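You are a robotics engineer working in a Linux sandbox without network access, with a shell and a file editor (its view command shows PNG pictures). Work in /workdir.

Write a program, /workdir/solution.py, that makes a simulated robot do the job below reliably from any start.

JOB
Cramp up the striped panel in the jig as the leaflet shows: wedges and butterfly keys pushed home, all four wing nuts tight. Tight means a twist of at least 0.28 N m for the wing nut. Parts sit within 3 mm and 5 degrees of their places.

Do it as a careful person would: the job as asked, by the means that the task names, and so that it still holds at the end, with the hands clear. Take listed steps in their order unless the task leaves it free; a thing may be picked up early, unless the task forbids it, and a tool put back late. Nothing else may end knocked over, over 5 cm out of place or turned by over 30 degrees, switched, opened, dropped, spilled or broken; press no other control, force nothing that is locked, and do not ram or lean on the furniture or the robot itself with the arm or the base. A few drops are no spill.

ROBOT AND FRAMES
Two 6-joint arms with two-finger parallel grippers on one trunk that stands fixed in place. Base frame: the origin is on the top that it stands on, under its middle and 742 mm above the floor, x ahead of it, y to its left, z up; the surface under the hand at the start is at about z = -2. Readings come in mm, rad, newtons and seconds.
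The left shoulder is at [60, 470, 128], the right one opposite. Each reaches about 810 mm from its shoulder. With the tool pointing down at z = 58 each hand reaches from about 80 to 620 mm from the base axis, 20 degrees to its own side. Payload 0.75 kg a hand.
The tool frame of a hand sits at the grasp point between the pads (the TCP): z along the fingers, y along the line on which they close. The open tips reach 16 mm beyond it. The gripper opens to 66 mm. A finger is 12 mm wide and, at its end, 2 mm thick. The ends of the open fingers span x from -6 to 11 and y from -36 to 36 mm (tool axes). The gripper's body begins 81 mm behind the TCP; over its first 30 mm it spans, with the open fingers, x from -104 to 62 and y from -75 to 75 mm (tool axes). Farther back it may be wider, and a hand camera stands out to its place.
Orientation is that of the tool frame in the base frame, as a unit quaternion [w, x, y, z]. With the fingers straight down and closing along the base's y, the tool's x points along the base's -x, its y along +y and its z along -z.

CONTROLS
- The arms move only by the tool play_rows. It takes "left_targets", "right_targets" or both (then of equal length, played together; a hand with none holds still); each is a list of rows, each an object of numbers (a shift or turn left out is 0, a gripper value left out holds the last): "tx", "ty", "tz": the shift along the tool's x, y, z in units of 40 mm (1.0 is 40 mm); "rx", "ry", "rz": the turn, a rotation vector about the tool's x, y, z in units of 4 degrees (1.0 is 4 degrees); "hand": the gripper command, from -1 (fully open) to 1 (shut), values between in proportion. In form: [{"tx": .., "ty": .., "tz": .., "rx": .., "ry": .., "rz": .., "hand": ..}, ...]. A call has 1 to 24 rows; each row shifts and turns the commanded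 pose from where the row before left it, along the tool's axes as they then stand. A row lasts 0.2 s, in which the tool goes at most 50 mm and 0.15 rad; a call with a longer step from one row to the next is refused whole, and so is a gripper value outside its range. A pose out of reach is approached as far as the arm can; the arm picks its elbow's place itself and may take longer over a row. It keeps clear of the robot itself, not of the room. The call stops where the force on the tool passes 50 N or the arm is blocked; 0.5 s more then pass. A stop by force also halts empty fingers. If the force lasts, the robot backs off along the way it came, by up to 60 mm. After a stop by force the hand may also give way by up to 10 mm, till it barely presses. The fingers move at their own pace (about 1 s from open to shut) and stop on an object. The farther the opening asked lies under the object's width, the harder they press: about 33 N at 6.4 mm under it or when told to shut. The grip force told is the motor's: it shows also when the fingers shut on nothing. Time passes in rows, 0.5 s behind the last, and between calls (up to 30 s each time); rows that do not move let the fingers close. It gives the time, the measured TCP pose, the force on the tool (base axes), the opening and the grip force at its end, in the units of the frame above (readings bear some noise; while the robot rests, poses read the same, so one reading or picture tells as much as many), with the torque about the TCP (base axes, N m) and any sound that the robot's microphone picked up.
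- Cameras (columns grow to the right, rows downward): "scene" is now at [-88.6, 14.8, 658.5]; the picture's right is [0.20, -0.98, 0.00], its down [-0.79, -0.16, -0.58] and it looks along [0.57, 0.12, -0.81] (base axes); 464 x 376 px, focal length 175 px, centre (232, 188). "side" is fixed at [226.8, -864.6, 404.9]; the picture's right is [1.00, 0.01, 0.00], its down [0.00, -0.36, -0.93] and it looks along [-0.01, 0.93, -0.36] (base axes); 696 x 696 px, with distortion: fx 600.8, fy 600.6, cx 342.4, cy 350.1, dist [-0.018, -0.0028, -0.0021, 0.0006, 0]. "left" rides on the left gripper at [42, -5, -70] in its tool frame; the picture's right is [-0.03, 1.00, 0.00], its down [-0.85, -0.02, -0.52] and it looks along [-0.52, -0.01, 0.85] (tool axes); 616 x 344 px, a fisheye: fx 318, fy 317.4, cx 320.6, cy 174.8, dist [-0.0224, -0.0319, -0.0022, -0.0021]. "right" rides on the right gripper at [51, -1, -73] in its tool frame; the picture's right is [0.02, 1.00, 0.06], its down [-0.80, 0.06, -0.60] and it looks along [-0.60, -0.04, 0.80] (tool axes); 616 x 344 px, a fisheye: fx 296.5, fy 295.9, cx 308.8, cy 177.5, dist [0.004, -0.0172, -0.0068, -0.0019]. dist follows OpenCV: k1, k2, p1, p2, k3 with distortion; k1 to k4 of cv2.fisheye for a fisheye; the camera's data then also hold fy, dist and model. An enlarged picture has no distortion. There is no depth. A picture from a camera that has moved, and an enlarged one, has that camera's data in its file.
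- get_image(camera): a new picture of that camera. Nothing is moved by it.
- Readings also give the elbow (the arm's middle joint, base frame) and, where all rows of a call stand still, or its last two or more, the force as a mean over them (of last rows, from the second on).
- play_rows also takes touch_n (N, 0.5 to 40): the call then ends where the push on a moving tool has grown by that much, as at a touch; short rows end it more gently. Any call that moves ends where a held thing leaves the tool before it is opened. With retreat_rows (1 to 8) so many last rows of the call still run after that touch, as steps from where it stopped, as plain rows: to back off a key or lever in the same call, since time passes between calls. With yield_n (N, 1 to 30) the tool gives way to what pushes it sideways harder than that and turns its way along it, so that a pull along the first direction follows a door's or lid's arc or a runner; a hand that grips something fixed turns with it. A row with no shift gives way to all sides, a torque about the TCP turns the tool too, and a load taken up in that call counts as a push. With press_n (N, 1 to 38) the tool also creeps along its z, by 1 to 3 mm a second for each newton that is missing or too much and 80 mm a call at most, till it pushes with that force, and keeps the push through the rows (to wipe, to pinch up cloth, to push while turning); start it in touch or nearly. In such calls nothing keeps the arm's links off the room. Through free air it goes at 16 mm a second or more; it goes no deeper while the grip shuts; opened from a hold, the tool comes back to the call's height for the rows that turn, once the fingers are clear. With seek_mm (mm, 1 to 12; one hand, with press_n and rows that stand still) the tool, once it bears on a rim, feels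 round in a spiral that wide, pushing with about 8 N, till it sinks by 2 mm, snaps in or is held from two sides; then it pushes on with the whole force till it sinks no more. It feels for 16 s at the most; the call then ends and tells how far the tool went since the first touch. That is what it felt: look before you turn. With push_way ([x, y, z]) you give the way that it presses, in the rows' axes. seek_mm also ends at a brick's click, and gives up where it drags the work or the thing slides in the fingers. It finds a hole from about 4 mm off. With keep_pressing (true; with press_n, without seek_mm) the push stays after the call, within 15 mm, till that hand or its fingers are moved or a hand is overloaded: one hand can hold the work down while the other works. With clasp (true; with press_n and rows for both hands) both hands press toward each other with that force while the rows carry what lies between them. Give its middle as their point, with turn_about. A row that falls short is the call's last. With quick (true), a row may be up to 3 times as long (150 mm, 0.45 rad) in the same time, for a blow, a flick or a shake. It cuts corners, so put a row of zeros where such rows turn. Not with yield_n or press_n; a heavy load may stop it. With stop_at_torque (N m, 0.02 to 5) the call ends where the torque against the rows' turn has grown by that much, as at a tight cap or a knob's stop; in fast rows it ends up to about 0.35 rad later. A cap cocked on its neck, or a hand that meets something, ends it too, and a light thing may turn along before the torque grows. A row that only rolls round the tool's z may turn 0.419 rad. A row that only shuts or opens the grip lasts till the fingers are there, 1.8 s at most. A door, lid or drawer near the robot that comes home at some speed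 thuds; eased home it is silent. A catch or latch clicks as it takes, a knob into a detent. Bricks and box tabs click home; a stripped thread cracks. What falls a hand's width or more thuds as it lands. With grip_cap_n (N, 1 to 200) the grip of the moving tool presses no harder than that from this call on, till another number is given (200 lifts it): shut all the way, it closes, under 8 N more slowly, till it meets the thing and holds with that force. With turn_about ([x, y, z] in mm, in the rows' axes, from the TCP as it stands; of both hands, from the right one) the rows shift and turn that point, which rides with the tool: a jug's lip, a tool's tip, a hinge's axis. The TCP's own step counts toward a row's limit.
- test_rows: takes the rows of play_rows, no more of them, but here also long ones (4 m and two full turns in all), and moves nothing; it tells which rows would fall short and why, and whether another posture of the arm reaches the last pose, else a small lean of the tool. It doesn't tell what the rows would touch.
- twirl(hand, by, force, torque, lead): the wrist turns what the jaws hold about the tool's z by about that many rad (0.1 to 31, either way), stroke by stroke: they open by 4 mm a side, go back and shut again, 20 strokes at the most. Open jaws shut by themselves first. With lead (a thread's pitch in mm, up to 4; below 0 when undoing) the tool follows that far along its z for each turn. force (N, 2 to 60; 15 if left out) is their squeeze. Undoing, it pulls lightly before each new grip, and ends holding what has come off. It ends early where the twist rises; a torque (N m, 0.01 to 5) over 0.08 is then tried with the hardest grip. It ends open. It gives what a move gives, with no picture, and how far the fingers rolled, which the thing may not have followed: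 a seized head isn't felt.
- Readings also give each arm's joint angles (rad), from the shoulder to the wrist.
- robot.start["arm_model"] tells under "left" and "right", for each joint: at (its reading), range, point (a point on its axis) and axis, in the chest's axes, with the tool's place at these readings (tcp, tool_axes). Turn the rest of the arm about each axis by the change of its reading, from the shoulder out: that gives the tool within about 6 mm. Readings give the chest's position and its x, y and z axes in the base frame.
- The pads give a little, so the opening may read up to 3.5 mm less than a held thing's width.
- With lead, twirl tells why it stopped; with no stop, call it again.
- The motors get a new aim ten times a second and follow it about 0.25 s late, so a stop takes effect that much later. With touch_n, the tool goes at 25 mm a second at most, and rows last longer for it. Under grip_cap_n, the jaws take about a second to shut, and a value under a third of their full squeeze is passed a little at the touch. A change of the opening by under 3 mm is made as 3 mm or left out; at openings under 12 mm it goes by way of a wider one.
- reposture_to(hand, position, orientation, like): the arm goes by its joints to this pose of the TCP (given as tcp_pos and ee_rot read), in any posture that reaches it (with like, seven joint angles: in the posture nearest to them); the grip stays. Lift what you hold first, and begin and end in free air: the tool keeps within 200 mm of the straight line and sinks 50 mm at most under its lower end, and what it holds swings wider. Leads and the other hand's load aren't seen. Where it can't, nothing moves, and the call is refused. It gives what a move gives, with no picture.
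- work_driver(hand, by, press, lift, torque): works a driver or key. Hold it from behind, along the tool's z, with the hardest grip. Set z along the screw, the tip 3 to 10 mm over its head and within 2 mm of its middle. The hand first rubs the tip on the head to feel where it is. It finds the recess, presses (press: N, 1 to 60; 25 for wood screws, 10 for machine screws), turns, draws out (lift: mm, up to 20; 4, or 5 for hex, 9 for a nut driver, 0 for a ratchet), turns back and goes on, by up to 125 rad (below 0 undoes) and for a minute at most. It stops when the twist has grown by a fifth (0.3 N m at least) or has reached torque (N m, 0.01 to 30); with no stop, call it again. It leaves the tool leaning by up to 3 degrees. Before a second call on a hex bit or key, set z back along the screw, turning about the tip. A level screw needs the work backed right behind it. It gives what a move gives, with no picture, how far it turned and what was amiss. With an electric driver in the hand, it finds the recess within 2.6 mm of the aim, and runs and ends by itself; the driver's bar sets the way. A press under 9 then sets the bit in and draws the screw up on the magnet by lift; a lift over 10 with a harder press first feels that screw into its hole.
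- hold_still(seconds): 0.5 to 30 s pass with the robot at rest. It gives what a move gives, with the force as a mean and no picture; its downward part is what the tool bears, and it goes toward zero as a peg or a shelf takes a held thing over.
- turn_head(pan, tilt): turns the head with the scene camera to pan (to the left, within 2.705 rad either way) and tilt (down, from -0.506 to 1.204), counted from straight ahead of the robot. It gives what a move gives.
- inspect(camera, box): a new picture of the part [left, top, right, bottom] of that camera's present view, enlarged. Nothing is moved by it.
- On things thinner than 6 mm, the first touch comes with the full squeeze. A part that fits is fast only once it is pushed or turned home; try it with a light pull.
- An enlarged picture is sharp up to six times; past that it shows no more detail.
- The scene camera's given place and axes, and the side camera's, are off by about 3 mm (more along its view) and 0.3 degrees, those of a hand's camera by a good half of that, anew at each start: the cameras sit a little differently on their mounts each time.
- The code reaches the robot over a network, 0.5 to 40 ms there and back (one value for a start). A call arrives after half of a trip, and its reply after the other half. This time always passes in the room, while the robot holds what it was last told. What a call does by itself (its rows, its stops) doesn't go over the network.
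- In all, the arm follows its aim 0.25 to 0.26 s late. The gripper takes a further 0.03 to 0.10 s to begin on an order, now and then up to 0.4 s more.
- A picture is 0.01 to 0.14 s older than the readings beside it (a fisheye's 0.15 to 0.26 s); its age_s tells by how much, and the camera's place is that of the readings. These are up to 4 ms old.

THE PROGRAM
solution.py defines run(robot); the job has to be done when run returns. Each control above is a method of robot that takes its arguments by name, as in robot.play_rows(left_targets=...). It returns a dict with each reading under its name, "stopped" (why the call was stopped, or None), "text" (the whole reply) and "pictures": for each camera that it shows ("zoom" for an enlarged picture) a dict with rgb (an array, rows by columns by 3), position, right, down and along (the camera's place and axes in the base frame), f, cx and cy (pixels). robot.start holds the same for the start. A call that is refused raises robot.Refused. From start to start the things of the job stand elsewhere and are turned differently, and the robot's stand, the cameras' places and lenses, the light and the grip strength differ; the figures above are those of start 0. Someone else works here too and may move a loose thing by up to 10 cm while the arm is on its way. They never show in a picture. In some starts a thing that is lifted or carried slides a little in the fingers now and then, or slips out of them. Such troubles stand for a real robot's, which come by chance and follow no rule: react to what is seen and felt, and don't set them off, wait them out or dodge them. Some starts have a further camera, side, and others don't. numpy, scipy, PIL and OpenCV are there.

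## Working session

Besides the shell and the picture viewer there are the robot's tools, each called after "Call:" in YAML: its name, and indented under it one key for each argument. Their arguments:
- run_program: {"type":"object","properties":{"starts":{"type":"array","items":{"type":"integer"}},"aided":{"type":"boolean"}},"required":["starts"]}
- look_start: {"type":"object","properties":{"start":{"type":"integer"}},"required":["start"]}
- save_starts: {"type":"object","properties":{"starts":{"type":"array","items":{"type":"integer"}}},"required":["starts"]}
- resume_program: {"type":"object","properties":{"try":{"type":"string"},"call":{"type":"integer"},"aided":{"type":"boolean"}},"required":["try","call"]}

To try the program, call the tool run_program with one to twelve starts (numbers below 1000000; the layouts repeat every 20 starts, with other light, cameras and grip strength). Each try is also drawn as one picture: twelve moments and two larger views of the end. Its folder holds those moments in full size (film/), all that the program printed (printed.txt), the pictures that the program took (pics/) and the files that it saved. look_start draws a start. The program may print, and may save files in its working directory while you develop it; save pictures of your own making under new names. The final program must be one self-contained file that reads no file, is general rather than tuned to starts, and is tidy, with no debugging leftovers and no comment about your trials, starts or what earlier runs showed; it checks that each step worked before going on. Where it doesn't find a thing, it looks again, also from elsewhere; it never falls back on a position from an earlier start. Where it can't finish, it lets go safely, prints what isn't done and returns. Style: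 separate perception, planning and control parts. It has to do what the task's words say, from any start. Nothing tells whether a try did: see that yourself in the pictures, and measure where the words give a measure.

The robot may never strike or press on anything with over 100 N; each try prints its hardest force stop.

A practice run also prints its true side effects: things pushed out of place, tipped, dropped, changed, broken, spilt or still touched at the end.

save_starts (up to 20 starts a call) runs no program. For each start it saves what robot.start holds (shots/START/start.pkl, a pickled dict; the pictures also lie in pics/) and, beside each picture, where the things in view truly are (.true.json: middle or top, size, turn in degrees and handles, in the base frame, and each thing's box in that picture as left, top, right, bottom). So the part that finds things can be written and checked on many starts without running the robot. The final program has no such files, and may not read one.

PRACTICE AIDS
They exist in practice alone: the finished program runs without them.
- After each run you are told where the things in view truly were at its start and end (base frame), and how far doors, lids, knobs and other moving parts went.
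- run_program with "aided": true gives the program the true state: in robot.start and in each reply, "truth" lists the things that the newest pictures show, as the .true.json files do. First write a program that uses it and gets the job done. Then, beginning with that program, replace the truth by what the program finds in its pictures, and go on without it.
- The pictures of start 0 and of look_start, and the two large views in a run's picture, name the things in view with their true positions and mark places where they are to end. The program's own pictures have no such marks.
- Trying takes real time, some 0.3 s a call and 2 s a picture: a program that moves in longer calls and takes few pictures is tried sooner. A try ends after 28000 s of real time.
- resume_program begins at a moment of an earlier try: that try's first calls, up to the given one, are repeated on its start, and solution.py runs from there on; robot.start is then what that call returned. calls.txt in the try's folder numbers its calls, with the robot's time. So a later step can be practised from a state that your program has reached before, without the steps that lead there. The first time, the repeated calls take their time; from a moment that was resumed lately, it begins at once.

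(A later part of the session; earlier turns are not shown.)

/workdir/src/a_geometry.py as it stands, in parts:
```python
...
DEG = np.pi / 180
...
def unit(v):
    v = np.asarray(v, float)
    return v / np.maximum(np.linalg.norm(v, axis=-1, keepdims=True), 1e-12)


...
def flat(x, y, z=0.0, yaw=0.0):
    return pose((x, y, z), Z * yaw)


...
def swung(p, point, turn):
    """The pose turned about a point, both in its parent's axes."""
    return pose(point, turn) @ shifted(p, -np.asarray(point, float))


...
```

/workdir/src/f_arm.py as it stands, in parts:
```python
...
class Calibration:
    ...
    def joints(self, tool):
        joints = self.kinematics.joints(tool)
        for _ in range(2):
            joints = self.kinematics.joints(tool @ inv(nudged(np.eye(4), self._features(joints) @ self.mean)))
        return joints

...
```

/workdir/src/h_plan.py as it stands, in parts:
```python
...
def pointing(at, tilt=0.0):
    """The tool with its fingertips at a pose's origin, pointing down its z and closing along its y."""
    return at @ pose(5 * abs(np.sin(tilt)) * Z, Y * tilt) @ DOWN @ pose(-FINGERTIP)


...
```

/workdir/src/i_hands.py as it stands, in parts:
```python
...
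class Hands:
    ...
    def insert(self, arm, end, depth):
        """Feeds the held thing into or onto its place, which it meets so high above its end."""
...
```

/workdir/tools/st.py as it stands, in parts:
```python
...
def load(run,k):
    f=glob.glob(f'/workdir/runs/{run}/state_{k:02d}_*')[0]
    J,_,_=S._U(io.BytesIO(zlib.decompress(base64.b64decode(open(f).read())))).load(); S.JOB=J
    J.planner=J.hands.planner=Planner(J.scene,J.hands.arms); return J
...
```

```bash
cd /workdir && cat src/j_job.py exp/dev.py tools/mk.py tools/st.py
```

```text
from i_hands import *
# ======================================================================================
# THE JOB: the leaflet's steps, each checked and, if need be, done again
# ======================================================================================


class Job:
    def __init__(self, robot):
        self.hands = Hands(robot)
        self.eyes, self.scene, self.planner = self.hands.eyes, self.hands.scene, self.hands.planner
        self.seats = seats_of(self.scene.jig)

    def steps(self):
        staves, wedges, keys, bars, washers, nuts = self.seats
        stages = [(self.lay_stave, staves), (self.line_up, staves), (self.drive_wedge, wedges), (self.set_key, keys),
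                  (self.push_home, keys), (self.slip_on, bars + washers), (self.start_nut, nuts), (self.run_down, nuts),
                  (self.snug_up, nuts[::-1]), (self.tighten, nuts + nuts), (self.push_home, keys + wedges)]
        return [(step, seat) for step, seats in stages for seat in seats]

    def do(self):
        steps = self.steps()
        for k, (step, seat) in enumerate(steps):
            try:
                self.attempt(step, seat)
            except Trouble as trouble:
                left = dict.fromkeys(f"{step.__name__.replace('_', ' ')} ({seat.kind})" for step, seat in steps[k:])
                print(f"Stopped, because {trouble}. Not done: {', '.join(left)}.")
                break
        self.hands.clear()

    def attempt(self, step, seat, tries=4):
        for left in reversed(range(tries)):
            try:
                return step(seat)
            except Trouble:
                if not left:
                    raise
            self.recover(seat)

    def recover(self, seat):
        """Leaves a part in its seat if it sticks there, frees the hands and has a fresh look."""
        for arm in self.hands.arms:
            if arm.holding and np.linalg.norm(arm.held.place - seat.pose[:3, 3]) < 35 and not self.hands.comes_up(arm):
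                self.leave(arm, seat)
        self.survey()

    def survey(self):
        self.hands.clear()
        self.scene.find_all(self.eyes.panorama(), self.loose(*PARTS))

    # ---- finding and checking

    def loose(self, *kinds):
        seated = [seat.thing for seats in self.seats for seat in seats]
        return [thing for thing in self.scene.of(*kinds) if thing not in seated]

    def bring(self, seat, goal):
        if not self.loose(seat.kind):
            self.survey()
        if not self.loose(seat.kind):
            raise Trouble(f"no loose {seat.kind} is to be seen")
        return self.hands.bring(self.planner.handiest(self.loose(seat.kind), goal), goal)

    def leave(self, arm, seat, at=None):
        seat.thing = arm.held
        self.hands.release(arm, at)

    def check(self, seat, slack, doubt=(1, 1, 2, 0.01, 0.01, 0.01)):
        """Sees that a part is within so much (x, y, z) of its seat; gives how far it is off."""
        thing = seat.thing
        if not self.hands.sight(thing, doubt):
            self.scene.lose(thing)
        elif (np.abs(seat.offset) < slack).all() and seat.lean < 6 * DEG:
            return seat.offset
        seat.thing = None
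        raise Trouble(f"the {seat.kind} is not in its place")

    # ---- the steps

    def lay_stave(self, seat):
        """Lays a stave a little short of its place, for the finger's sake, and pushes it up."""
        hands, scale, way = self.hands, self.scene.scale, self.scene.jig.pose[:3, 0]
        if not seat.thing:
            last = seat is self.seats[0][-1]
            arm, end = self.bring(seat, shifted(seat.pose, -way * scale * (2.3 if last else 12)))
            hands.carry(arm, shifted(end, 45 * Z))
            hands.align(arm, shifted(end, 24 * Z), 0.8)
            depth = arm.held.corners[:, 2].max() - arm.tip[2]
            hands.lower(arm, shifted(end, (depth - 1) * last * Z), 0 if last else 1)
            self.leave(arm, seat, end)
        for _ in range(3):
            short = -self.check(seat, (20, 4, 6), (1, 3, 2, 0.02, 0.01, 0.01))[0]
            if short < 0.8:
                return
            touch = pose(seat.pose[:3, 3], self.scene.jig.pose[:3, :3]) @ flat(-STAVE_WIDTH / 2 * scale - 5, 0, 20 * scale - 8)
            hands.push(seat.thing, touch, way, 5, short + 7)
            seat.thing.pose = shifted(seat.thing.pose, short * way)
        raise Trouble("a stave does not close up")

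    def line_up(self, seat):
        """Pushes a stave endwise against a side rail, so that the pockets face each other squarely."""
        scale, jig = self.scene.scale, self.scene.jig
        way = far_side(jig) * jig.pose[:3, 1]
        self.hands.push(seat.thing, shifted(seat.pose, (20 * scale - 5) * Z - (140 * scale + 5) * way), way, 4)

    def drive_wedge(self, seat):
        self.drive_in(seat, PANEL_TOP - WEDGE_HOME, 22)

    def set_key(self, seat):
        self.drive_in(seat, POCKET_DEPTH, 20)

    def drive_in(self, seat, depth, force):
        hands = self.hands
        if not seat.thing:
            arm, end = self.bring(seat, seat.pose)
            hands.insert(arm, end, depth * self.scene.scale)
            hands.work_down(arm, end, (1, 4, 8, 12, 16), 3)
            hands.lower(arm, end, force, pace=8)
            hands.lower(arm, arm.held.pose, 2, pace=10)
            self.leave(arm, seat)
        self.push_home(seat)

    def push_home(self, seat):
        thing = seat.thing
        for force in (18, 26, 34, 0):
            high = self.check(seat, (3, 3, 12))[2]
            if high < (1.2 if force else 2.5):
                return
            if force:
                self.hands.push(thing, thing.pose @ pose((thing.size[2] - high) * Z), -Z, force, high + 6)
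                thing.pose = shifted(thing.pose, -high * Z)
        raise Trouble(f"the {seat.kind} does not go home")

    def slip_on(self, seat):
        hands = self.hands
        if not seat.thing:
            arm, end = self.bring(seat, seat.pose)
            hands.insert(arm, end, STUD_TOP * self.scene.scale + self.scene.jig.place[2] - end[2, 3])
            hands.work_down(arm, end, (1, 2, 4, 6, 8, 10), 3.5)
            hands.lower(arm, end, 10 if seat.kind == "bar" else 1)
            hands.lower(arm, arm.held.pose, 1)
            self.leave(arm, seat, end)
        self.check(seat, (3, 3, 4))

    def start_nut(self, seat):
        """Sets a nut on its stud and turns it till the thread holds it against a light pull."""
        hands = self.hands
        if not seat.thing:
            arm, end = self.bring(seat, shifted(seat.pose, (STUD_TOP - WASHER_TOP) * self.scene.scale * Z))
            start = end @ flat(0, 0, 0, max(0.0, arm.calibration.joints(end @ inv(arm.held.local))[5] - 2))
            hands.carry(arm, shifted(start, 25 * Z))
            for k in range(6):
                aim = shifted(start, 0.8 * (k > 1) * rot(2.4 * k * Z)[0])
                hands.align(arm, shifted(aim, 4 * Z))
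                hands.lower(arm, shifted(aim, -Z), 4, pace=2)
                hands.lower(arm, arm.held.pose @ flat(0, 0, 0, -40 * DEG), 4, pace=8)
                taken = arm.held.pose
                if not hands.comes_up(arm):
                    break
            else:
                raise Trouble("a nut does not take on its thread")
            hands.lower(arm, taken, 1)
            self.leave(arm, seat, flat(*end[:2, 3], taken[2, 3], yaw_of(taken)))
        self.check(seat, (2, 2, 11), (0.5, 0.5, 2, 0.01, 0.01, 0.3))

    def run_down(self, seat):
        """Turns a nut till it just bears, and no more: alone on its bar, it would tip that up."""
        nut = seat.thing
        for _ in range(16):
            arm = self.hands.fork(nut)
            by = (seat.offset[2] - 0.1) / PITCH * 2 * np.pi
            if by < 0.5 or self.hands.stroke(arm, nut, by, SNUG, max(0.0, by - 2.5)) or by < 2:
                return self.hands.unfork(arm)
        raise Trouble("a nut does not run down")

    def snug_up(self, seat):
        self.tighten(seat, SNUG)

    def tighten(self, seat, twist=TIGHT):
        nut = seat.thing
        for _ in range(8):
            arm = self.hands.fork(nut)
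            if self.hands.stroke(arm, nut, 2 * np.pi, twist):
                self.hands.unfork(arm)
                return self.check(seat, (2, 2, 2.5), (0.5, 0.5, 2, 0.01, 0.01, 0.3))
        raise Trouble("a nut does not get tight")


def run(robot):
    try:
        job = Job(robot)
    except Trouble as trouble:
        print(f"Nothing is done, because {trouble}.")
    else:
        job.do()
import pickle, base64, zlib, io, os, traceback, sys
np.set_printoptions(precision=2, suppress=True, linewidth=220)
_LOG = open('log.txt', 'w'); _DATA = []; _T0 = time.time(); os.makedirs('v', exist_ok=True)
class _Bot:
    def __init__(s, robot, n=0): s.r = robot; s.n = n; s.start = robot.start; s.Refused = robot.Refused; s.t = 0
    def __getattr__(s, name):
        def call(**kw):
            out = getattr(s.r, name)(**kw); s.n += 1; s.t = out.get('time_s', s.t); s.last = out
            extra = [l for l in out['text'].split('\n') if l and not l.startswith(('time_s', 'left', 'right', 'chest', 'head', 'stops so'))]
            if extra and name not in ('inspect', 'get_image'): log('TEXT', extra, out['stopped'])
            return out
        return call
def log(*a): print(f'[{BOT.n} {BOT.t:.0f}s]', *a, file=_LOG, flush=True)
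def _fmt(d): return np.r_[d[:3], d[3:] / DEG].round(1)
def _wrap(cls, name):
    def deco(f):
        old = getattr(cls, name)
        setattr(cls, name, lambda self, *a, **k: f(old, self, *a, **k))
    return deco
def _overlay(view, things, name):
    im = view.rgb[..., ::-1].astype(float); im = np.ascontiguousarray((255 * (im / 255) ** 0.7).astype(np.uint8))
    for t in things:
        o = Outline(view, t, things, 6)
        for p, s in zip(o.pixels, o.support()):
            cv2.circle(im, tuple(np.rint(p * 16).astype(int)), 12, (0, 255, 0) if s > .4 else (0, 0, 255), -1, cv2.LINE_AA, 4)
    cv2.putText(im, name, (5, 20), 0, .6, (0, 255, 255), 2); return im
def _save(view, things, arm=None):
    cv2.imwrite(f'v/{BOT.n:04d}.jpg', view.rgb[..., ::-1], [cv2.IMWRITE_JPEG_QUALITY, 95])
    _DATA.append(('view', BOT.n, dict(f=view.f, centre=view.centre, cam=view.camera.pose, things=[(t.kind, t.scale, t.pose) for t in things],
                                      tool=arm and arm.tool.pose, gap=arm and arm.gap, joints=arm and arm.joints, side=arm and arm.side)))
@_wrap(Arm, 'picture')
def _(old, self, *a, **k):
    global VIEW
    VIEW = old(self, *a, **k); return VIEW
@_wrap(Eyes, 'panorama')
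def _(old, self, *a, **k):
    v = old(self, *a, **k); _save(v, []); return v
@_wrap(Calibration, 'learn')
def _(old, self, joints, tool, cov):
    _DATA.append(('learn', BOT.n, self.kinematics.shoulder[1] > 0, joints, tool, cov, self.tool(joints), self.doubt(joints))); old(self, joints, tool, cov)
@_wrap(Eyes, 'look')
def _(old, self, arm, *a, **k):
    before = arm.tool.pose; held = arm.held; hb = held and held.local; un = (a[0] if a else k.get('unsure')) or {}; ub = {t: t.pose for t in un}; t0 = time.process_time()
    out = old(self, arm, *a, **k); t0 = time.process_time() - t0
    _save(VIEW, self.scene.things, arm)
    def sup(t): s, n = Fit([VIEW], [t], {}, self.scene.things).support(); return f'{s:.2f}/{n}'
    log(' look', arm.side[0], 'dtool', _fmt(difference(before, arm.tool.pose)), 'seen', len(out), 'jig', sup(self.scene.jig),
        *(['held', sup(held), _fmt(difference(hb, held.local)), 'injig', _fmt(difference(self.scene.jig.pose, held.pose) / np.repeat([self.scene.scale, 1], 3))] if held else []),
        *[f'{t.kind} {sup(t)} {_fmt(difference(p, t.pose))} injig {_fmt(difference(self.scene.jig.pose, t.pose) / np.repeat([self.scene.scale, 1], 3))}' for t, p in ub.items()], f'{t0:.1f}s')
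    return out
@_wrap(Arm, 'play')
def _(old, self, aims, *a, **k):
    q0, a0 = self.joints, self.aim
    try: return old(self, aims, *a, **k)
    finally: _DATA.append(('play', BOT.n, self.side, q0, a0, np.array(aims), self.joints, self.force, self.moment, self.gap, None))
@_wrap(Arm, 'settle')
def _(old, self, tool, *a, **k):
    n = BOT.n; out = old(self, tool, *a, **k)
    log(' settle', BOT.n - n, 'calls', out, (self.tip - apply(tool, FINGERTIP)).round(1), _fmt(difference(tool, self.tool.pose))[3:], 'bend', round(self.joints[2] - self.kinematics.crank, 2)); return out
@_wrap(Arm, 'bear')
def _(old, self, tool, force, *a, **k):
    out = old(self, tool, force, *a, **k); log(' bear', np.round(force, 1), 'off', (self.tip - apply(tool, FINGERTIP)).round(1), _fmt(difference(tool, self.tool.pose))[3:], 'F', self.force, 'gap', self.gap); return out
@_wrap(Arm, 'set_gap')
def _(old, self, gap, *a, **k):
    out = old(self, gap, *a, **k); log(' gap', round(gap, 1), '->', self.gap, BOT.last[self.side + '_grasp_force'], 'N'); return out
@_wrap(Planner, 'next_hop')
def _(old, self, thing, *a, **k):
    t0 = time.process_time(); out = old(self, thing, *a, **k)
    log('HOP', thing.kind, thing.place.round(), out[0].side, 'cost', round(out[1].cost, 1), 'to', out[2][:3, 3].round(), out[3], f'{time.process_time() - t0:.1f}s'); return out
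@_wrap(Planner, 'way')
def _(old, self, arm, *a, **k):
    t0 = time.process_time(); out = old(self, arm, *a, **k)
    log(' way', arm.side[0], [arm.calibration.tool(q)[:3, 3].round().astype(int).tolist() for q in out], f'{time.process_time() - t0:.1f}s'); return out
def _noted(step):
    def f(seat):
        try: return step(seat)
        except Trouble as e:
            log('TROUBLE', e); print('TROUBLE', BOT.n, step.__name__, str(e)[:120]); raise
    return f
@_wrap(Job, 'check')
def _(old, self, seat, *a, **k):
    out = old(self, seat, *a, **k); log('CHECK', seat.kind, out.round(1), round(seat.lean / DEG, 1)); return out
_stroke = Hands.stroke
def _st(arm, nut, by, *a):
    n = len(_DATA); out = _stroke(arm, nut, by, *a); P = [d for d in _DATA[n:] if d[0] == 'play']
    log('STROKE', round(by, 2), out, 'lean', round(angle(arm.tool.pose[:3, 2], -Z) / DEG), ' '.join(f'{d[6][5]:.2f}:{-d[8] @ arm.kinematics.tool(d[6])[:3, 2]:.2f}' for d in P[:-1]), 'F', max(np.linalg.norm(d[7]) for d in P).round(), 'gap', P[-3][9]); return out
Hands.stroke = staticmethod(_st)
class _P(pickle.Pickler):
    def persistent_id(s, o):
        if o is BOT: return 'bot'
        if isinstance(o, type) and globals().get(o.__name__) is o and o.__module__ == __name__: return ('cls', o.__name__)
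        if isinstance(o, Shape):
            for t in JOB.scene.things:
                if t.shape is o: return ('shape', t.kind, t.scale)
class _U(pickle.Unpickler):
    def persistent_load(s, p): return BOT if p == 'bot' else globals()[p[1]] if p[0] == 'cls' else shape_of(*p[1:])
def run(robot):
    global BOT, JOB
    BOT = _Bot(robot); first = 0
    try:
        if robot.start.get('time_s', 1) > 0:
            JOB, first, BOT.n = _U(io.BytesIO(zlib.decompress(base64.b64decode(STATE)))).load()
        else:
            JOB = Job(BOT)
            log('scale', JOB.scene.scale, 'jig', JOB.scene.jig.place, yaw_of(JOB.scene.jig.pose) / DEG, len(JOB.scene.things), 'mounts', [_fmt(difference(np.eye(4), a.mount.local)) for a in JOB.hands.arms])
        for k, (step, *arguments) in list(enumerate(JOB.steps()))[first:LAST] + [(min(LAST, len(JOB.steps())), (EXTRA,))]:
            b = io.BytesIO(); _P(b).dump((JOB, k, BOT.n)); open(f'state_{k:02d}_{BOT.n}.txt', 'wb').write(base64.b64encode(zlib.compress(b.getvalue())))
            log('ST' + 'EP', k, step.__name__, [(a.kind, (difference(JOB.scene.jig.pose, a.pose)[:2] / JOB.scene.scale).round()) for a in arguments], f'real {time.time() - _T0:.0f}'); JOB.attempt(_noted(step), *arguments) if arguments else step()
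        JOB.hands.clear(); print('DONE', BOT.n, round(time.time() - _T0))
    except Exception as e:
        log(traceback.format_exc()); print('FAIL', BOT.n, repr(e))
    pickle.dump(_DATA, open('data.pkl', 'wb'))
def EXTRA(): pass
"""mk.py [last=N] [state=runs/x:K] [extra=exp/file.py] [final]"""
import sys,glob
from cat import cat
o=dict((a.split('=')+[''])[:2] for a in sys.argv[1:])
files=sorted(glob.glob('/workdir/src/?_*.py'))
if 'final' in o: s=cat(files)
else:
    s=cat(files+['/workdir/exp/dev.py']+([o['extra']] if 'extra' in o else []))+f"LAST={o.get('last',99)}\n"
    if 'state' in o:
        d,k=o['state'].split(':');f=glob.glob(f'/workdir/runs/{d}/state_{int(k):02d}_*')[0];s+=f"STATE={open(f).read()!r}\n";print('resume call',f.split('_')[-1][:-4])
open('/workdir/solution.py','w').write(s);compile(s,'s','exec')
"""offline: from st import *; J=load('033_start100',1)"""
import sys,glob,os,io,zlib,base64,pickle
os.makedirs('/tmp/off',exist_ok=True); os.chdir('/tmp/off'); sys.path.insert(0,'/workdir')
import solution as S
from solution import *
class _B:
    n=0;t=0
S.BOT=_B()
def load(run,k):
    f=glob.glob(f'/workdir/runs/{run}/state_{k:02d}_*')[0]
    J,_,_=S._U(io.BytesIO(zlib.decompress(base64.b64decode(open(f).read())))).load(); S.JOB=J
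    J.planner=J.hands.planner=Planner(J.scene,J.hands.arms); return J
def view(run,n):
    d=[d for d in pickle.load(open(f'/workdir/runs/{run}/data.pkl','rb')) if d[0]=='view' and d[1]==n][0][2]
    im=np.ascontiguousarray(cv2.imread(f'/workdir/runs/{run}/v/{n:04d}.jpg')[...,::-1])
    return View(dict(rgb=im,f=d['f'],cx=d['centre'][0]+.5,cy=d['centre'][1]+.5),Frame(d['cam']))
def panos(run): return [d[1] for d in pickle.load(open(f'/workdir/runs/{run}/data.pkl','rb')) if d[0]=='view' and d[2]['tool'] is None]
```

```bash
cd /workdir && sed -n 96,150p src/c_fit.py; cat tools/ed.py tools/cat.py; ls runs | tail -30; ls exp tools
```

```text
    return cv2.remap(image, pixels[..., 0], pixels[..., 1], cv2.INTER_LINEAR, borderMode=cv2.BORDER_REPLICATE)


class Outline:
    """Points on the edges of a thing that a view should show."""

    def __init__(self, view, thing, others=(), spacing=5.0, only=None):
        self.view, self.thing = view, thing
        shape, at = thing.shape, thing.pose
        eye = apply(inv(at), view.camera.place)
        facing = np.einsum("nkj,nj->nk", shape.faces, eye - shape.points) > 0
        pixels = view.project(apply(at, shape.points))
        wanted = view.shows(pixels) & (~shape.smooth | (facing[:, 0] != facing[:, 1]))
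        if only is not None:
            wanted &= only(apply(at, shape.points))
        index = np.flatnonzero(wanted)
        ahead = view.project(apply(at, shape.points[index] + shape.ways[index] * shape.lengths[index, None]))
        run = np.cumsum(np.minimum(np.linalg.norm(ahead - pixels[index], axis=1) / spacing, 1))
        index = index[np.diff(np.floor(run), prepend=0) > 0]
        index = index[~view.hidden(apply(at, shape.points[index]), {thing, *others})]
        self.points, self.ways, self.lines = shape.points[index], shape.ways[index], shape.lines[index]
        self.update()

    def __len__(self):
        return len(self.points)

    def update(self):
        at = self.thing.pose
        self.world = apply(at, self.points)
        self.pixels = self.view.project(self.world)
        self.along = unit(self.view.project(apply(at, self.points + 0.1 * self.ways)) - self.pixels)
        self.across = self.along[:, ::-1] * (1, -1)

    def slopes(self, frames):
        """How the pixels move with a step of each of the frames."""
        camera = self.view.camera.pose
        v = apply(inv(camera), self.world)
        depth = np.maximum(v[:, 2], 1.0)
        lens = np.zeros((len(v), 2, 3))
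        lens[:, 0, 0] = lens[:, 1, 1] = self.view.f / depth
        lens[:, :, 2] = -self.view.f * v[:, :2] / depth[:, None] ** 2
        out = np.zeros((len(v), 2, 6 * len(frames)))
        for k, frame in enumerate(frames):
            sign = int(self.thing.rides_on(frame)) - int(self.view.camera.rides_on(frame))
            if sign:
                at = frame.pose
                shift = sign * lens @ (camera[:3, :3].T @ at[:3, :3])
                out[:, :, 6 * k:6 * k + 3] = shift
                out[:, :, 6 * k + 3:6 * k + 6] = np.cross(apply(inv(at), self.world)[:, None], shift)
        return out

    def match(self, reach):
        """The offset (px) of the likeliest edge across each point, and how clear it is (0 to 1)."""
        view = self.view
        steps = np.arange(-np.ceil(2.5 * reach + 1), np.ceil(2.5 * reach + 1) + 0.1, 1.0)
def sub(f,*pairs):
    f='/workdir/'+f;s=open(f).read()
    for a,b in pairs:
        assert s.count(a)==1,(f,s.count(a),a);s=s.replace(a,b)
    open(f,'w').write(s)
def between(f,a,b,new):
    f='/workdir/'+f;s=open(f).read();i=s.index(a);j=s.index(b,i+1) if b else len(s);open(f,'w').write(s[:i]+new+s[j:])
import sys,re
def cat(files):
    out=[]
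    for f in files:
        out.append(re.sub(r'^from [a-z]_\w+ import \*\n','',open(f).read(),flags=re.M).strip('\n'))
    return '\n\n\n'.join(out)+'\n'
if __name__=='__main__': open('/workdir/solution.py','w').write(cat(sys.argv[1:]))
028_start15
029_start15
030_start15
031_start15
032_start15
033_start100
033_start101
033_start102
033_start103
033_start104
033_start105
033_start106
033_start107
033_start108
033_start109
033_start110
033_start111
034_start103
035_start112
035_start113
035_start114
035_start115
035_start116
035_start117
035_start118
035_start119
035_start120
035_start121
035_start127
035_start128
exp:
base.py
dev.py
e1.py
e2.py
e3.py
nut.py
ramp.py
servo.py
servo2.py
tr.py
tr2.py

tools:
at.sh
bundle.py
cat.py
click.py
ed.py
grid.py
lg.sh
mk.py
mont.py
p.py
p1.py
p2.py
p3.py
p4.py
p5.py
p6.py
p7.py
q.py
shapes_dev.py
show.py
st.py
t1.py
t10.py
t11.py
t12.py
t13.py
t14.py
t2.py
t3.py
t4.py
t5.py
t6.py
t7.py
t8.py
t9.py
```

```bash
cd /workdir && cat runs/035_start115/printed.txt | head; grep -n "STEP 2[2-6]\|HOP nut\|TROUBLE" runs/035_start115/log.txt | cut -c1-200; cat tools/at.sh tools/lg.sh
```

```text
TROUBLE 26 lay_stave the dark stave is not where it was
TROUBLE 627 start_nut the right arm was stopped: stopped in row 11 (right hand): the held thing left the tool; the commanded pose is now the m
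TROUBLE 663 start_nut the nut is not held as it should be
TROUBLE 689 start_nut the nut is not where it was
TROUBLE 721 start_nut something is in the right hand's way
FAIL 721 Trouble("something is in the right hand's way")
10:[26 26s] TROUBLE the dark stave is not where it was
445:[591 877s] STEP 22 start_nut [('nut', array([106., 112.]))] real 920
446:[591 877s] HOP nut [ 252. -482.    8.] right cost 3.2 to [444.  -2.  90.] True 0.6s
463:[627 926s] TROUBLE the right arm was stopped: stopped in row 11 (right hand): the held thing left the tool; the commanded pose is now the measured one
465:[643 934s] HOP nut [ 266. -564.    8.] right cost 3.2 to [444.  -2.  90.] True 0.6s
478:[663 968s] TROUBLE the nut is not held as it should be
486:[687 1002s] HOP nut [ 295. -498.    8.] right cost 3.2 to [444.  -2.  90.] True 0.5s
490:[689 1006s] TROUBLE the nut is not where it was
492:[704 1011s] HOP nut [ 223. -528.    8.] right cost 3.2 to [444.  -2.  90.] True 0.3s
502:[721 1042s] TROUBLE something is in the right hand's way
#!/bin/bash
# at.sh run from to [width]
awk -v a=$2 -v b=$3 '{n=substr($1,2)+0} n>=a&&n<=b' /workdir/runs/$1/log.txt | sed -E 's/ +/ /g; s/\[ /[/g; s/\. / /g; s/\.\]/]/g; s/ \]/]/g; s/^\[([0-9]+) [0-9]+s\]/\1/; s/ [0-9.]+s$//; s/-0 /0 /g; s/look (.) dtool (\[[^]]*\]) seen [0-9]+/\1 \2/; s/calls //' | cut -c1-${4:-170}
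#!/bin/bash
# lg.sh run fromstep tostep [width]
awk -v a=$2 -v b=$3 '/STEP/{for(i=1;i<=NF;i++)if($i=="STEP")k=$(i+1)} k>=a&&k<=b' /workdir/runs/$1/log.txt | sed -E 's/ +/ /g; s/\[ /[/g; s/\. / /g; s/\.\]/]/g; s/ \]/]/g; s/^\[([0-9]+) [0-9]+s\]/\1/; s/ [0-9.]+s$//; s/-0 /0 /g; s/look (.) dtool \[[^]]*\] seen [0-9]+/\1/; s/calls //' | grep -v " way " | cut -c1-${4:-160}
```

```bash
cd /workdir && for r in runs/033_* runs/035_*; do echo -n "$r "; head -1 $r/log.txt | cut -c1-100; grep -m1 " scale " $r/log.txt | cut -c1-110; done 2>/dev/null | grep -v "^runs.*gap" | head -40
```

```text
[24 15s] scale 0.9908818012473252 jig [337.55  95.86  -2.  ] -6.358660467721951 20 mounts [array([ 3.6,  1.1, 
[24 12s] scale 0.9404318468913991 jig [323.64 -97.69  -2.  ] 177.88844578270061 21 mounts [array([ 1.3,  1.8, 
[24 12s] scale 1.0259221602442548 jig [321.68 -88.1   -2.  ] 6.761172462490445 21 mounts [array([ 1.3, -0.3, -
[24 12s] scale 0.9972612930190589 jig [329.1  -84.53  -2.  ] -3.8156354589698505 21 mounts [array([ 0.4,  1. ,
[24 11s] scale 1.0361568881901173 jig [338.06 -79.3   -2.  ] 1.5060645374138353 21 mounts [array([-0.6,  0.3, 
[24 12s] scale 0.9671188471937752 jig [329.44 -31.05  -2.  ] 5.245987276446829 19 mounts [array([ 2.4,  0.8, -
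[24 11s] scale 0.9572733486047361 jig [315.26 -73.85  -2.  ] -0.2050714654449586 21 mounts [array([ 1.1, -0.1,
[24 12s] scale 1.0439144357856636 jig [302.52 -54.95  -2.  ] -1.8558396001489403 21 mounts [array([-1. ,  0.3,
[24 14s] scale 1.05050856947929 jig [297.11  75.07  -2.  ] 2.092326677355625 21 mounts [array([ 0.8,  1.1, -6.
[24 12s] scale 1.0101756973688403 jig [287.82 -59.84  -2.  ] -2.116149546957583 21 mounts [array([ 2.1, -2.4, 
[24 12s] scale 0.9536272486166765 jig [ 311.05 -102.02   -2.  ] -1.8502884837881843 21 mounts [array([-0.1, -0
[24 14s] scale 1.0473624670863153 jig [336.01   4.74  -2.  ] -3.402938246830326 21 mounts [array([ 2.8, -1. , 
[24 12s] scale 0.9527548339080497 jig [345.66 -75.27  -2.  ] 3.9530630512928573 21 mounts [array([ 2.4, -0.1, 
[24 14s] scale 0.9753286328788447 jig [342.01  95.61  -2.  ] -6.431127798021246 21 mounts [array([ 2.7,  0. , 
[24 12s] scale 1.0774918347452582 jig [329.89 -12.91  -2.  ] -5.43303905285854 10 mounts [array([ 2.6,  0.3, -
[24 11s] scale 1.0261879461139423 jig [ 324.74 -105.47   -2.  ] -5.707018844675446 20 mounts [array([ 1.1, -0.
[24 12s] scale 0.9204082500351729 jig [307.13 -73.85  -2.  ] 6.802509040965797 21 mounts [array([ 0.1, -0.7, -
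[24 14s] scale 0.9801338159727562 jig [317.25 -17.94  -2.  ] -3.7155747411676048 21 mounts [array([ 1.6,  0.9,
[24 12s] scale 1.0180196065474398 jig [325.8  -50.09  -2.  ] 1.7639493411607092 21 mounts [array([ 2. ,  0.8, 
[24 14s] scale 0.9682529510083098 jig [358.17  94.14  -2.  ] -5.235829588011137 20 mounts [array([ 0.5,  0.9, 
[24 14s] scale 0.9891458783751838 jig [343.69  97.89  -2.  ] -6.567392139366048 9 mounts [array([ 2.2, -1.5, -
[24 11s] scale 0.9357078501426258 jig [321.77 -98.62  -2.  ] -2.104350955778095 21 mounts [array([ 0. ,  0.7, 
[24 12s] scale 1.0476789500368262 jig [308.13 -53.02  -2.  ] -1.6779161568650776 21 mounts [array([ 3. ,  0.6,
[24 15s] scale 1.0503771474228927 jig [299.14  77.57  -2.  ] 1.7455836595960939 21 mounts [array([ 0.6,  0.5, 
```

```bash
cd /workdir && tools/at.sh 035_start115 591 630 200; for r in 033_start104 035_start112 035_start113 035_start121; do echo $r; tools/lg.sh $r 22 25 | grep -a "STEP\|HOP\|settle" | awk '/STEP|HOP/{print} /settle/{l=$NF} /STEP/{print "  lastbend",l}' ; done
```

```text
591 r [0.8 0.8 -0.4 0 0 -0] jig 0.69/529 washer 0.70/74 [0.3 0.7 -0.2 0 0.1 -0] injig [-105.9 -112.7 77.9 0.1 0 -150]
591 CHECK washer [0.1 -0.7 -0.2] 0.1
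591 STEP 22 start_nut [('nut', array([106., 112]))] real 920
591 HOP nut [252 -482 8] right cost 3.2 to [444 -2 90] True
591 way r [[253, -473, 90], [253, -473, 79]]
593 r [-1.4 3.4 1.3 -0.1 0 -0] jig 0.78/237 nut 0.78/109 [-0.1 -0.2 0 0 0 0.5] injig [-34.5 -372.2 9.8 0 0 -0.2]
594 settle 1 True [0.9 -0.4 0.3] [-0.1 0.1 0.2] bend 2.35
595 r [0.3 0.2 0.3 0.1 0 -0] jig 0.76/124 nut 0.83/137 [-0.1 0.1 0 0 0 -0.1] injig [-34.6 -372.1 9.8 0 0 -0.3]
596 settle 1 True [-0.2 0.9 -0.7] [-0.2 -0.1 -0.1] bend 2.39
597 gap 0 -> 38.3 32.3 N
599 r [-0.6 0.7 0.3 0 -0.1 0] jig 0.00/0 held 0.90/159 [0.3 0.3 0.3 0.1 -0.1 -0.5] injig [-36.9 -372.2 37.9 0.1 0 -0.4]
599 way r [[437, -6, 133]]
602 r [0 0.3 0.4 -0.2 -0.1 -0.1] jig 0.72/197 held 0.86/157 [0.7 -1.1 0.3 -0.3 -0.1 0.1] injig [108.1 113.1 115.8 -0.5 0.2 120.1]
609 settle 7 False [-0.4 0.6 -0.8] [0 0.3 0.2] bend 0.69
610 r [0.2 0.3 0.2 0 0 -0] jig 0.70/171 held 0.87/160 [-0.4 0 -0.9 -2.3 -1.5 0.6] injig [106.1 112 92.1 -0.1 -3.7 120.4]
617 settle 7 False [0.9 1.9 -0.6] [1 0.9 0.4] bend 0.59
618 r [-0.1 -0.1 0.1 0 0 0] jig 0.70/179 held 0.85/164 [-0.2 -2.7 0.3 -7.7 0.4 0.7] injig [108.9 115.2 93.5 -4.4 -9.4 120.3]
625 settle 7 False [0.1 -0.5 -4.5] [-0.2 -0.4 -0.1] bend 0.03
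626 bear [0 0 -4] off [0.3 -0.2 0.4] [-0.2 -0.3 0.2] F [3 2.5 6.1] gap 38.3
627 TEXT ['stopped in row 11 (right hand): the held thing left the tool; the commanded pose is now the measured one'] stopped in row 11 (right hand): the held thing left the tool; the commanded pose i
627 TROUBLE the right arm was stopped: stopped in row 11 (right hand): the held thing left the tool; the commanded pose is now the measured one
628 way r [[320, -495, 290]]
033_start104
624 STEP 22 start_nut [('nut', array([106., 112]))] real 942
  lastbend 
662 HOP nut [286 -559 8] right cost 0.0 to [140 0 -2] False
686 HOP nut [139 -3 -2] left cost 0.4 to [445 40 91] True
722 STEP 23 start_nut [('nut', array([-106., 112]))] real 1031
  lastbend 0.54
723 HOP nut [258 -529 8] right cost 0.4 to [225 34 91] True
757 STEP 24 start_nut [('nut', array([106., -112]))] real 1081
  lastbend 0.92
757 HOP nut [309 -482 8] right cost 0.0 to [451 -192 91] True
787 STEP 25 start_nut [('nut', array([-106., -112]))] real 1124
  lastbend 1.1
787 HOP nut [335 -579 8] right cost 0.0 to [231 -198 91] True
035_start112
632 STEP 22 start_nut [('nut', array([106., 112]))] real 928
  lastbend 
632 HOP nut [371 -520 8] right cost 0.0 to [140 0 -2] False
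647 HOP nut [139 -1 -2] left cost 1.4 to [439 38 84] True
671 STEP 23 start_nut [('nut', array([-106., 112]))] real 992
  lastbend 0.77
671 HOP nut [411 -525 8] right cost 0.4 to [238 24 84] True
704 STEP 24 start_nut [('nut', array([106., -112]))] real 1033
  lastbend 0.92
704 HOP nut [384 -446 8] right cost 0.0 to [454 -175 84] True
727 STEP 25 start_nut [('nut', array([-106., -112]))] real 1066
  lastbend 1.05
727 HOP nut [411 -467 8] right cost 0.0 to [252 -189 84] True
035_start113
595 STEP 22 start_nut [('nut', array([106., 112]))] real 918
  lastbend 
595 HOP nut [284 -387 8] right cost 0.0 to [140 0 -2] False
610 HOP nut [140 -1 -2] left cost 0.0 to [457 193 86] True
639 STEP 23 start_nut [('nut', array([-106., 112]))] real 982
  lastbend 1.11
639 HOP nut [260 -315 8] right cost 0.0 to [140 0 -2] False
656 HOP nut [140 -3 -2] left cost 0.0 to [252 216 86] True
679 STEP 24 start_nut [('nut', array([106., -112]))] real 1040
  lastbend 1.83
679 HOP nut [321 -312 8] right cost 1.4 to [433 -25 86] True
703 STEP 25 start_nut [('nut', array([-106., -112]))] real 1073
  lastbend 0.73
703 HOP nut [228 -382 8] right cost 0.4 to [227 -1 86] True
035_start121
559 STEP 22 start_nut [('nut', array([106., 112]))] real 899
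  lastbend 
559 HOP nut [310 -464 7] right cost 3.2 to [425 2 82] True
592 STEP 23 start_nut [('nut', array([-106., 112]))] real 943
  lastbend 0.76
592 HOP nut [266 -551 7] right cost 0.0 to [227 10 82] True
620 STEP 24 start_nut [('nut', array([106., -112]))] real 983
  lastbend 0.96
620 HOP nut [219 -466 7] right cost 3.2 to [417 -207 82] True
650 STEP 25 start_nut [('nut', array([-106., -112]))] real 1020
  lastbend 1.25
650 HOP nut [217 -509 7] right cost 1.4 to [219 -200 82] True
```

```bash
cd /workdir && python tools/p.py 035_start115 600 626 | cut -c1-200; cat tools/p.py
```

```text
601 r 26 tcp [438.1   1.3 142. ] moved [179.2 479.9  79.1] lead [-2.2  2.  -6. ] dq [  3   3  14   5 -13  -2] F [ -8.8 -13.1  -2.5] gap 38.3
603 r 5 tcp [435.7   2.  116.4] moved [ -2.5   0.7 -25.6] lead [-1.3 -1.4  7.8] dq [ -1 -12  -5   7  15  -2] F [10.7 17.3 -0.1] gap 38.3
604 r 2 tcp [435.5   1.7 117.9] moved [-0.2 -0.3  1.5] lead [-0.6 -1.3  7.6] dq [  1 -16   6  -4   2   0] F [ 1.7  2.8 -7.7] gap 38.3
605 r 2 tcp [435.7  -1.2 121.3] moved [ 0.2 -2.9  3.4] lead [-0.8  1.6  4.4] dq [ 3 -8  2 -3 -6  2] F [ 8.2 13.  -0.1] gap 38.3
606 r 2 tcp [436.3   1.3 121.9] moved [0.6 2.5 0.6] lead [ -1.6  -0.4 -10.7] dq [ 1 16  2  2  4 -3] F [-0.4  0.7  3.3] gap 38.3
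607 r 2 tcp [435.3   1.2 118.3] moved [-1.  -0.2 -3.6] lead [-1.  -0.7 -7.3] dq [ 1 10  3  0  2  1] F [-1.7 -2.5  0.6] gap 38.3
608 r 2 tcp [435.4   1.1 118.3] moved [ 0.1 -0.1  0. ] lead [-0.4 -1.  -3. ] dq [ 2  4  2 -6  3  5] F [-2.6 -1.9 -2.5] gap 38.3
609 r 2 tcp [435.4   1.2 118.4] moved [-0.   0.1  0.1] lead [-0.4 -1.1 -3.1] dq [ 0  4  2 -1  3 -1] F [ 6.2 10.5  3.7] gap 38.3
611 r 5 tcp [436.3   1.3 119. ] moved [0.9 0.1 0.6] lead [-1.7  1.5 -3.9] dq [  1  11 -10   9   7  -6] F [-10.2 -14.4  -4.9] gap 38.3
612 r 4 tcp [434.6   0.5 118.9] moved [-1.6 -0.8 -0.1] lead [0.4 1.6 9.5] dq [  1 -15  -1  -1  -7   9] F [ 6.9 10.4 -1. ] gap 38.3
613 r 2 tcp [438.1   0.4 120.2] moved [ 3.5 -0.1  1.4] lead [-2.   1.9  2.5] dq [ 4 -3 -2  1  1 -1] F [ 6.6 11.4  0.1] gap 38.3
614 r 4 tcp [436.1  -0.8 119.5] moved [-2.  -1.3 -0.8] lead [-0.6  2.7  3.1] dq [ 1 -4 -1  6 -8 -4] F [-4.3 -5.7 -3.8] gap 38.3
615 r 2 tcp [436.4   2.  119.8] moved [0.4 2.8 0.4] lead [-0.7  0.4  2.9] dq [ 2 -3 -3 -1  4  6] F [ 4.1  4.8 -0.9] gap 38.3
616 r 2 tcp [436.3   0.6 119.7] moved [-0.2 -1.4 -0.2] lead [-0.3  1.   3.2] dq [ 1 -4 -3  1  0 -3] F [ 1.7  3.1 -2.3] gap 38.3
617 r 2 tcp [437.    3.2 119.7] moved [0.7 2.6 0. ] lead [-1.2 -0.5  3.1] dq [ 1 -4 -3  2  9 -1] F [11.4 16.1  1.3] gap 38.3
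619 r 8 tcp [435.5  -0.6 119.6] moved [-1.5 -3.8 -0.1] lead [ 2.4 -0.7 -5.5] dq [ -5  42 -66   1  29  -5] F [2.3 4.  0.7] gap 38.3
620 r 2 tcp [434.8  -0.4 121.8] moved [-0.7  0.2  2.2] lead [ 2.1  0.4 -3.8] dq [-1  6  1 -4 -9  3] F [-0.3  0.3 -0.2] gap 38.3
621 r 2 tcp [436.8   0.2 115.7] moved [ 2.   0.6 -6.1] lead [ 0.3 -0.6 -2.7] dq [ -2  19 -29   2  17  -5] F [3.9 7.5 3.5] gap 38.3
622 r 2 tcp [435.1  -1.8 121.7] moved [-1.7 -2.   6. ] lead [1.3 1.6 6.2] dq [  0 -21  23   1 -23  -2] F [-0.6 -0.9 -4.8] gap 38.3
623 r 2 tcp [436.9   0.2 115.8] moved [ 1.8  2.  -5.8] lead [-0.3 -0.4 -3.1] dq [ -1  24 -39   2  23  -1] F [-6.5 -9.5 -3.9] gap 38.3
624 r 2 tcp [435.7  -0.3 140.5] moved [-1.3 -0.5 24.7] lead [  0.9   0.  -12.7] dq [ -2  -7  57   2 -33   1] F [-3.5 -4.3  1.2] gap 38.3
625 r 5 tcp [436.2  -0.4 115.2] moved [  0.6  -0.1 -25.3] lead [-1.9  1.9 -1.2] dq [  5  19 -33  -3  15  -4] F [-2.4 -4.8  7. ] gap 38.3
626 r 6 tcp [436.5  -0.  115.2] moved [ 0.2  0.3 -0.1] lead [-3.  -0.3 -2.2] dq [  2 -51 109   6 -51  11] F [3.  2.5 6.1] gap 38.3

"""p.py RUN a b : per play: read tcp, aim - read, force"""
import sys,pickle
sys.path.insert(0,'/workdir/src')
from f_arm import *
np.set_printoptions(precision=1,suppress=True,linewidth=200)
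S=pickle.load(open('/workdir/shots/0/start.pkl','rb'))
K={s:Kinematics(S['arm_model'][s],np.round(S['chest position'])) for s in('left','right')}
def load(run): return pickle.load(open(f'/workdir/runs/{run}/data.pkl','rb'))
if __name__=='__main__':
  D=load(sys.argv[1]); rs=list(map(int,sys.argv[2:]))
  for a,b in zip(rs[::2],rs[1::2]):
    for d in D:
        if d[0]=='play' and a<=d[1]<=b:
            k=K[d[2]];T=k.tool(d[6]);A=k.tool(d[5][-1])
            print(d[1],d[2][0],len(d[5]),'tcp',T[:3,3],'moved',T[:3,3]-k.tool(d[3])[:3,3],'lead',A[:3,3]-T[:3,3],'dq',((d[5][-1]-d[6])*1000).round().astype(int),'F',d[7],'gap',d[9])
    print()
```

```bash
cd /workdir && cat > /tmp/a.py <<'E'
import sys; sys.path.insert(0,'/workdir/tools')
from st import *
J=load('035_start115',22); arm=J.hands.arms[1]; k=arm.kinematics
print(k.upper,k.fore,k.hand,k.crank,k.low,k.high)
for x in (430,445,460,475):
    row=[]
    for lean in (0,12,18,25,32,38):
        tip=np.array([x,0,95.]); t=pointing(flat(*tip)); h=unit(np.cross(tip-k.shoulder,Z))
        q=arm.calibration.joints(swung(t,tip,h*lean*DEG)); row.append(f'{q[2]-k.crank:.2f}/{q[4]:.2f}')
    print(x,row)
E
python /tmp/a.py
```

```text
305.85285677920353 300.0141663321918 199.74105737178823 0.19575522218548908 [-3.05 -1.82  0.03 -3.05 -1.83 -3.05] [3.05 1.22 3.11 3.05 2.2  3.05]
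430 ['0.00/1.85', '0.54/1.39', '0.77/1.17', '0.97/0.94', '1.14/0.72', '1.26/0.54']
445 ['0.00/1.85', '0.41/1.44', '0.68/1.20', '0.90/0.97', '1.08/0.75', '1.21/0.56']
460 ['0.00/1.84', '0.23/1.53', '0.59/1.25', '0.83/1.00', '1.02/0.77', '1.16/0.59']
475 ['0.00/1.84', '0.00/1.64', '0.47/1.30', '0.75/1.03', '0.96/0.80', '1.10/0.61']
```

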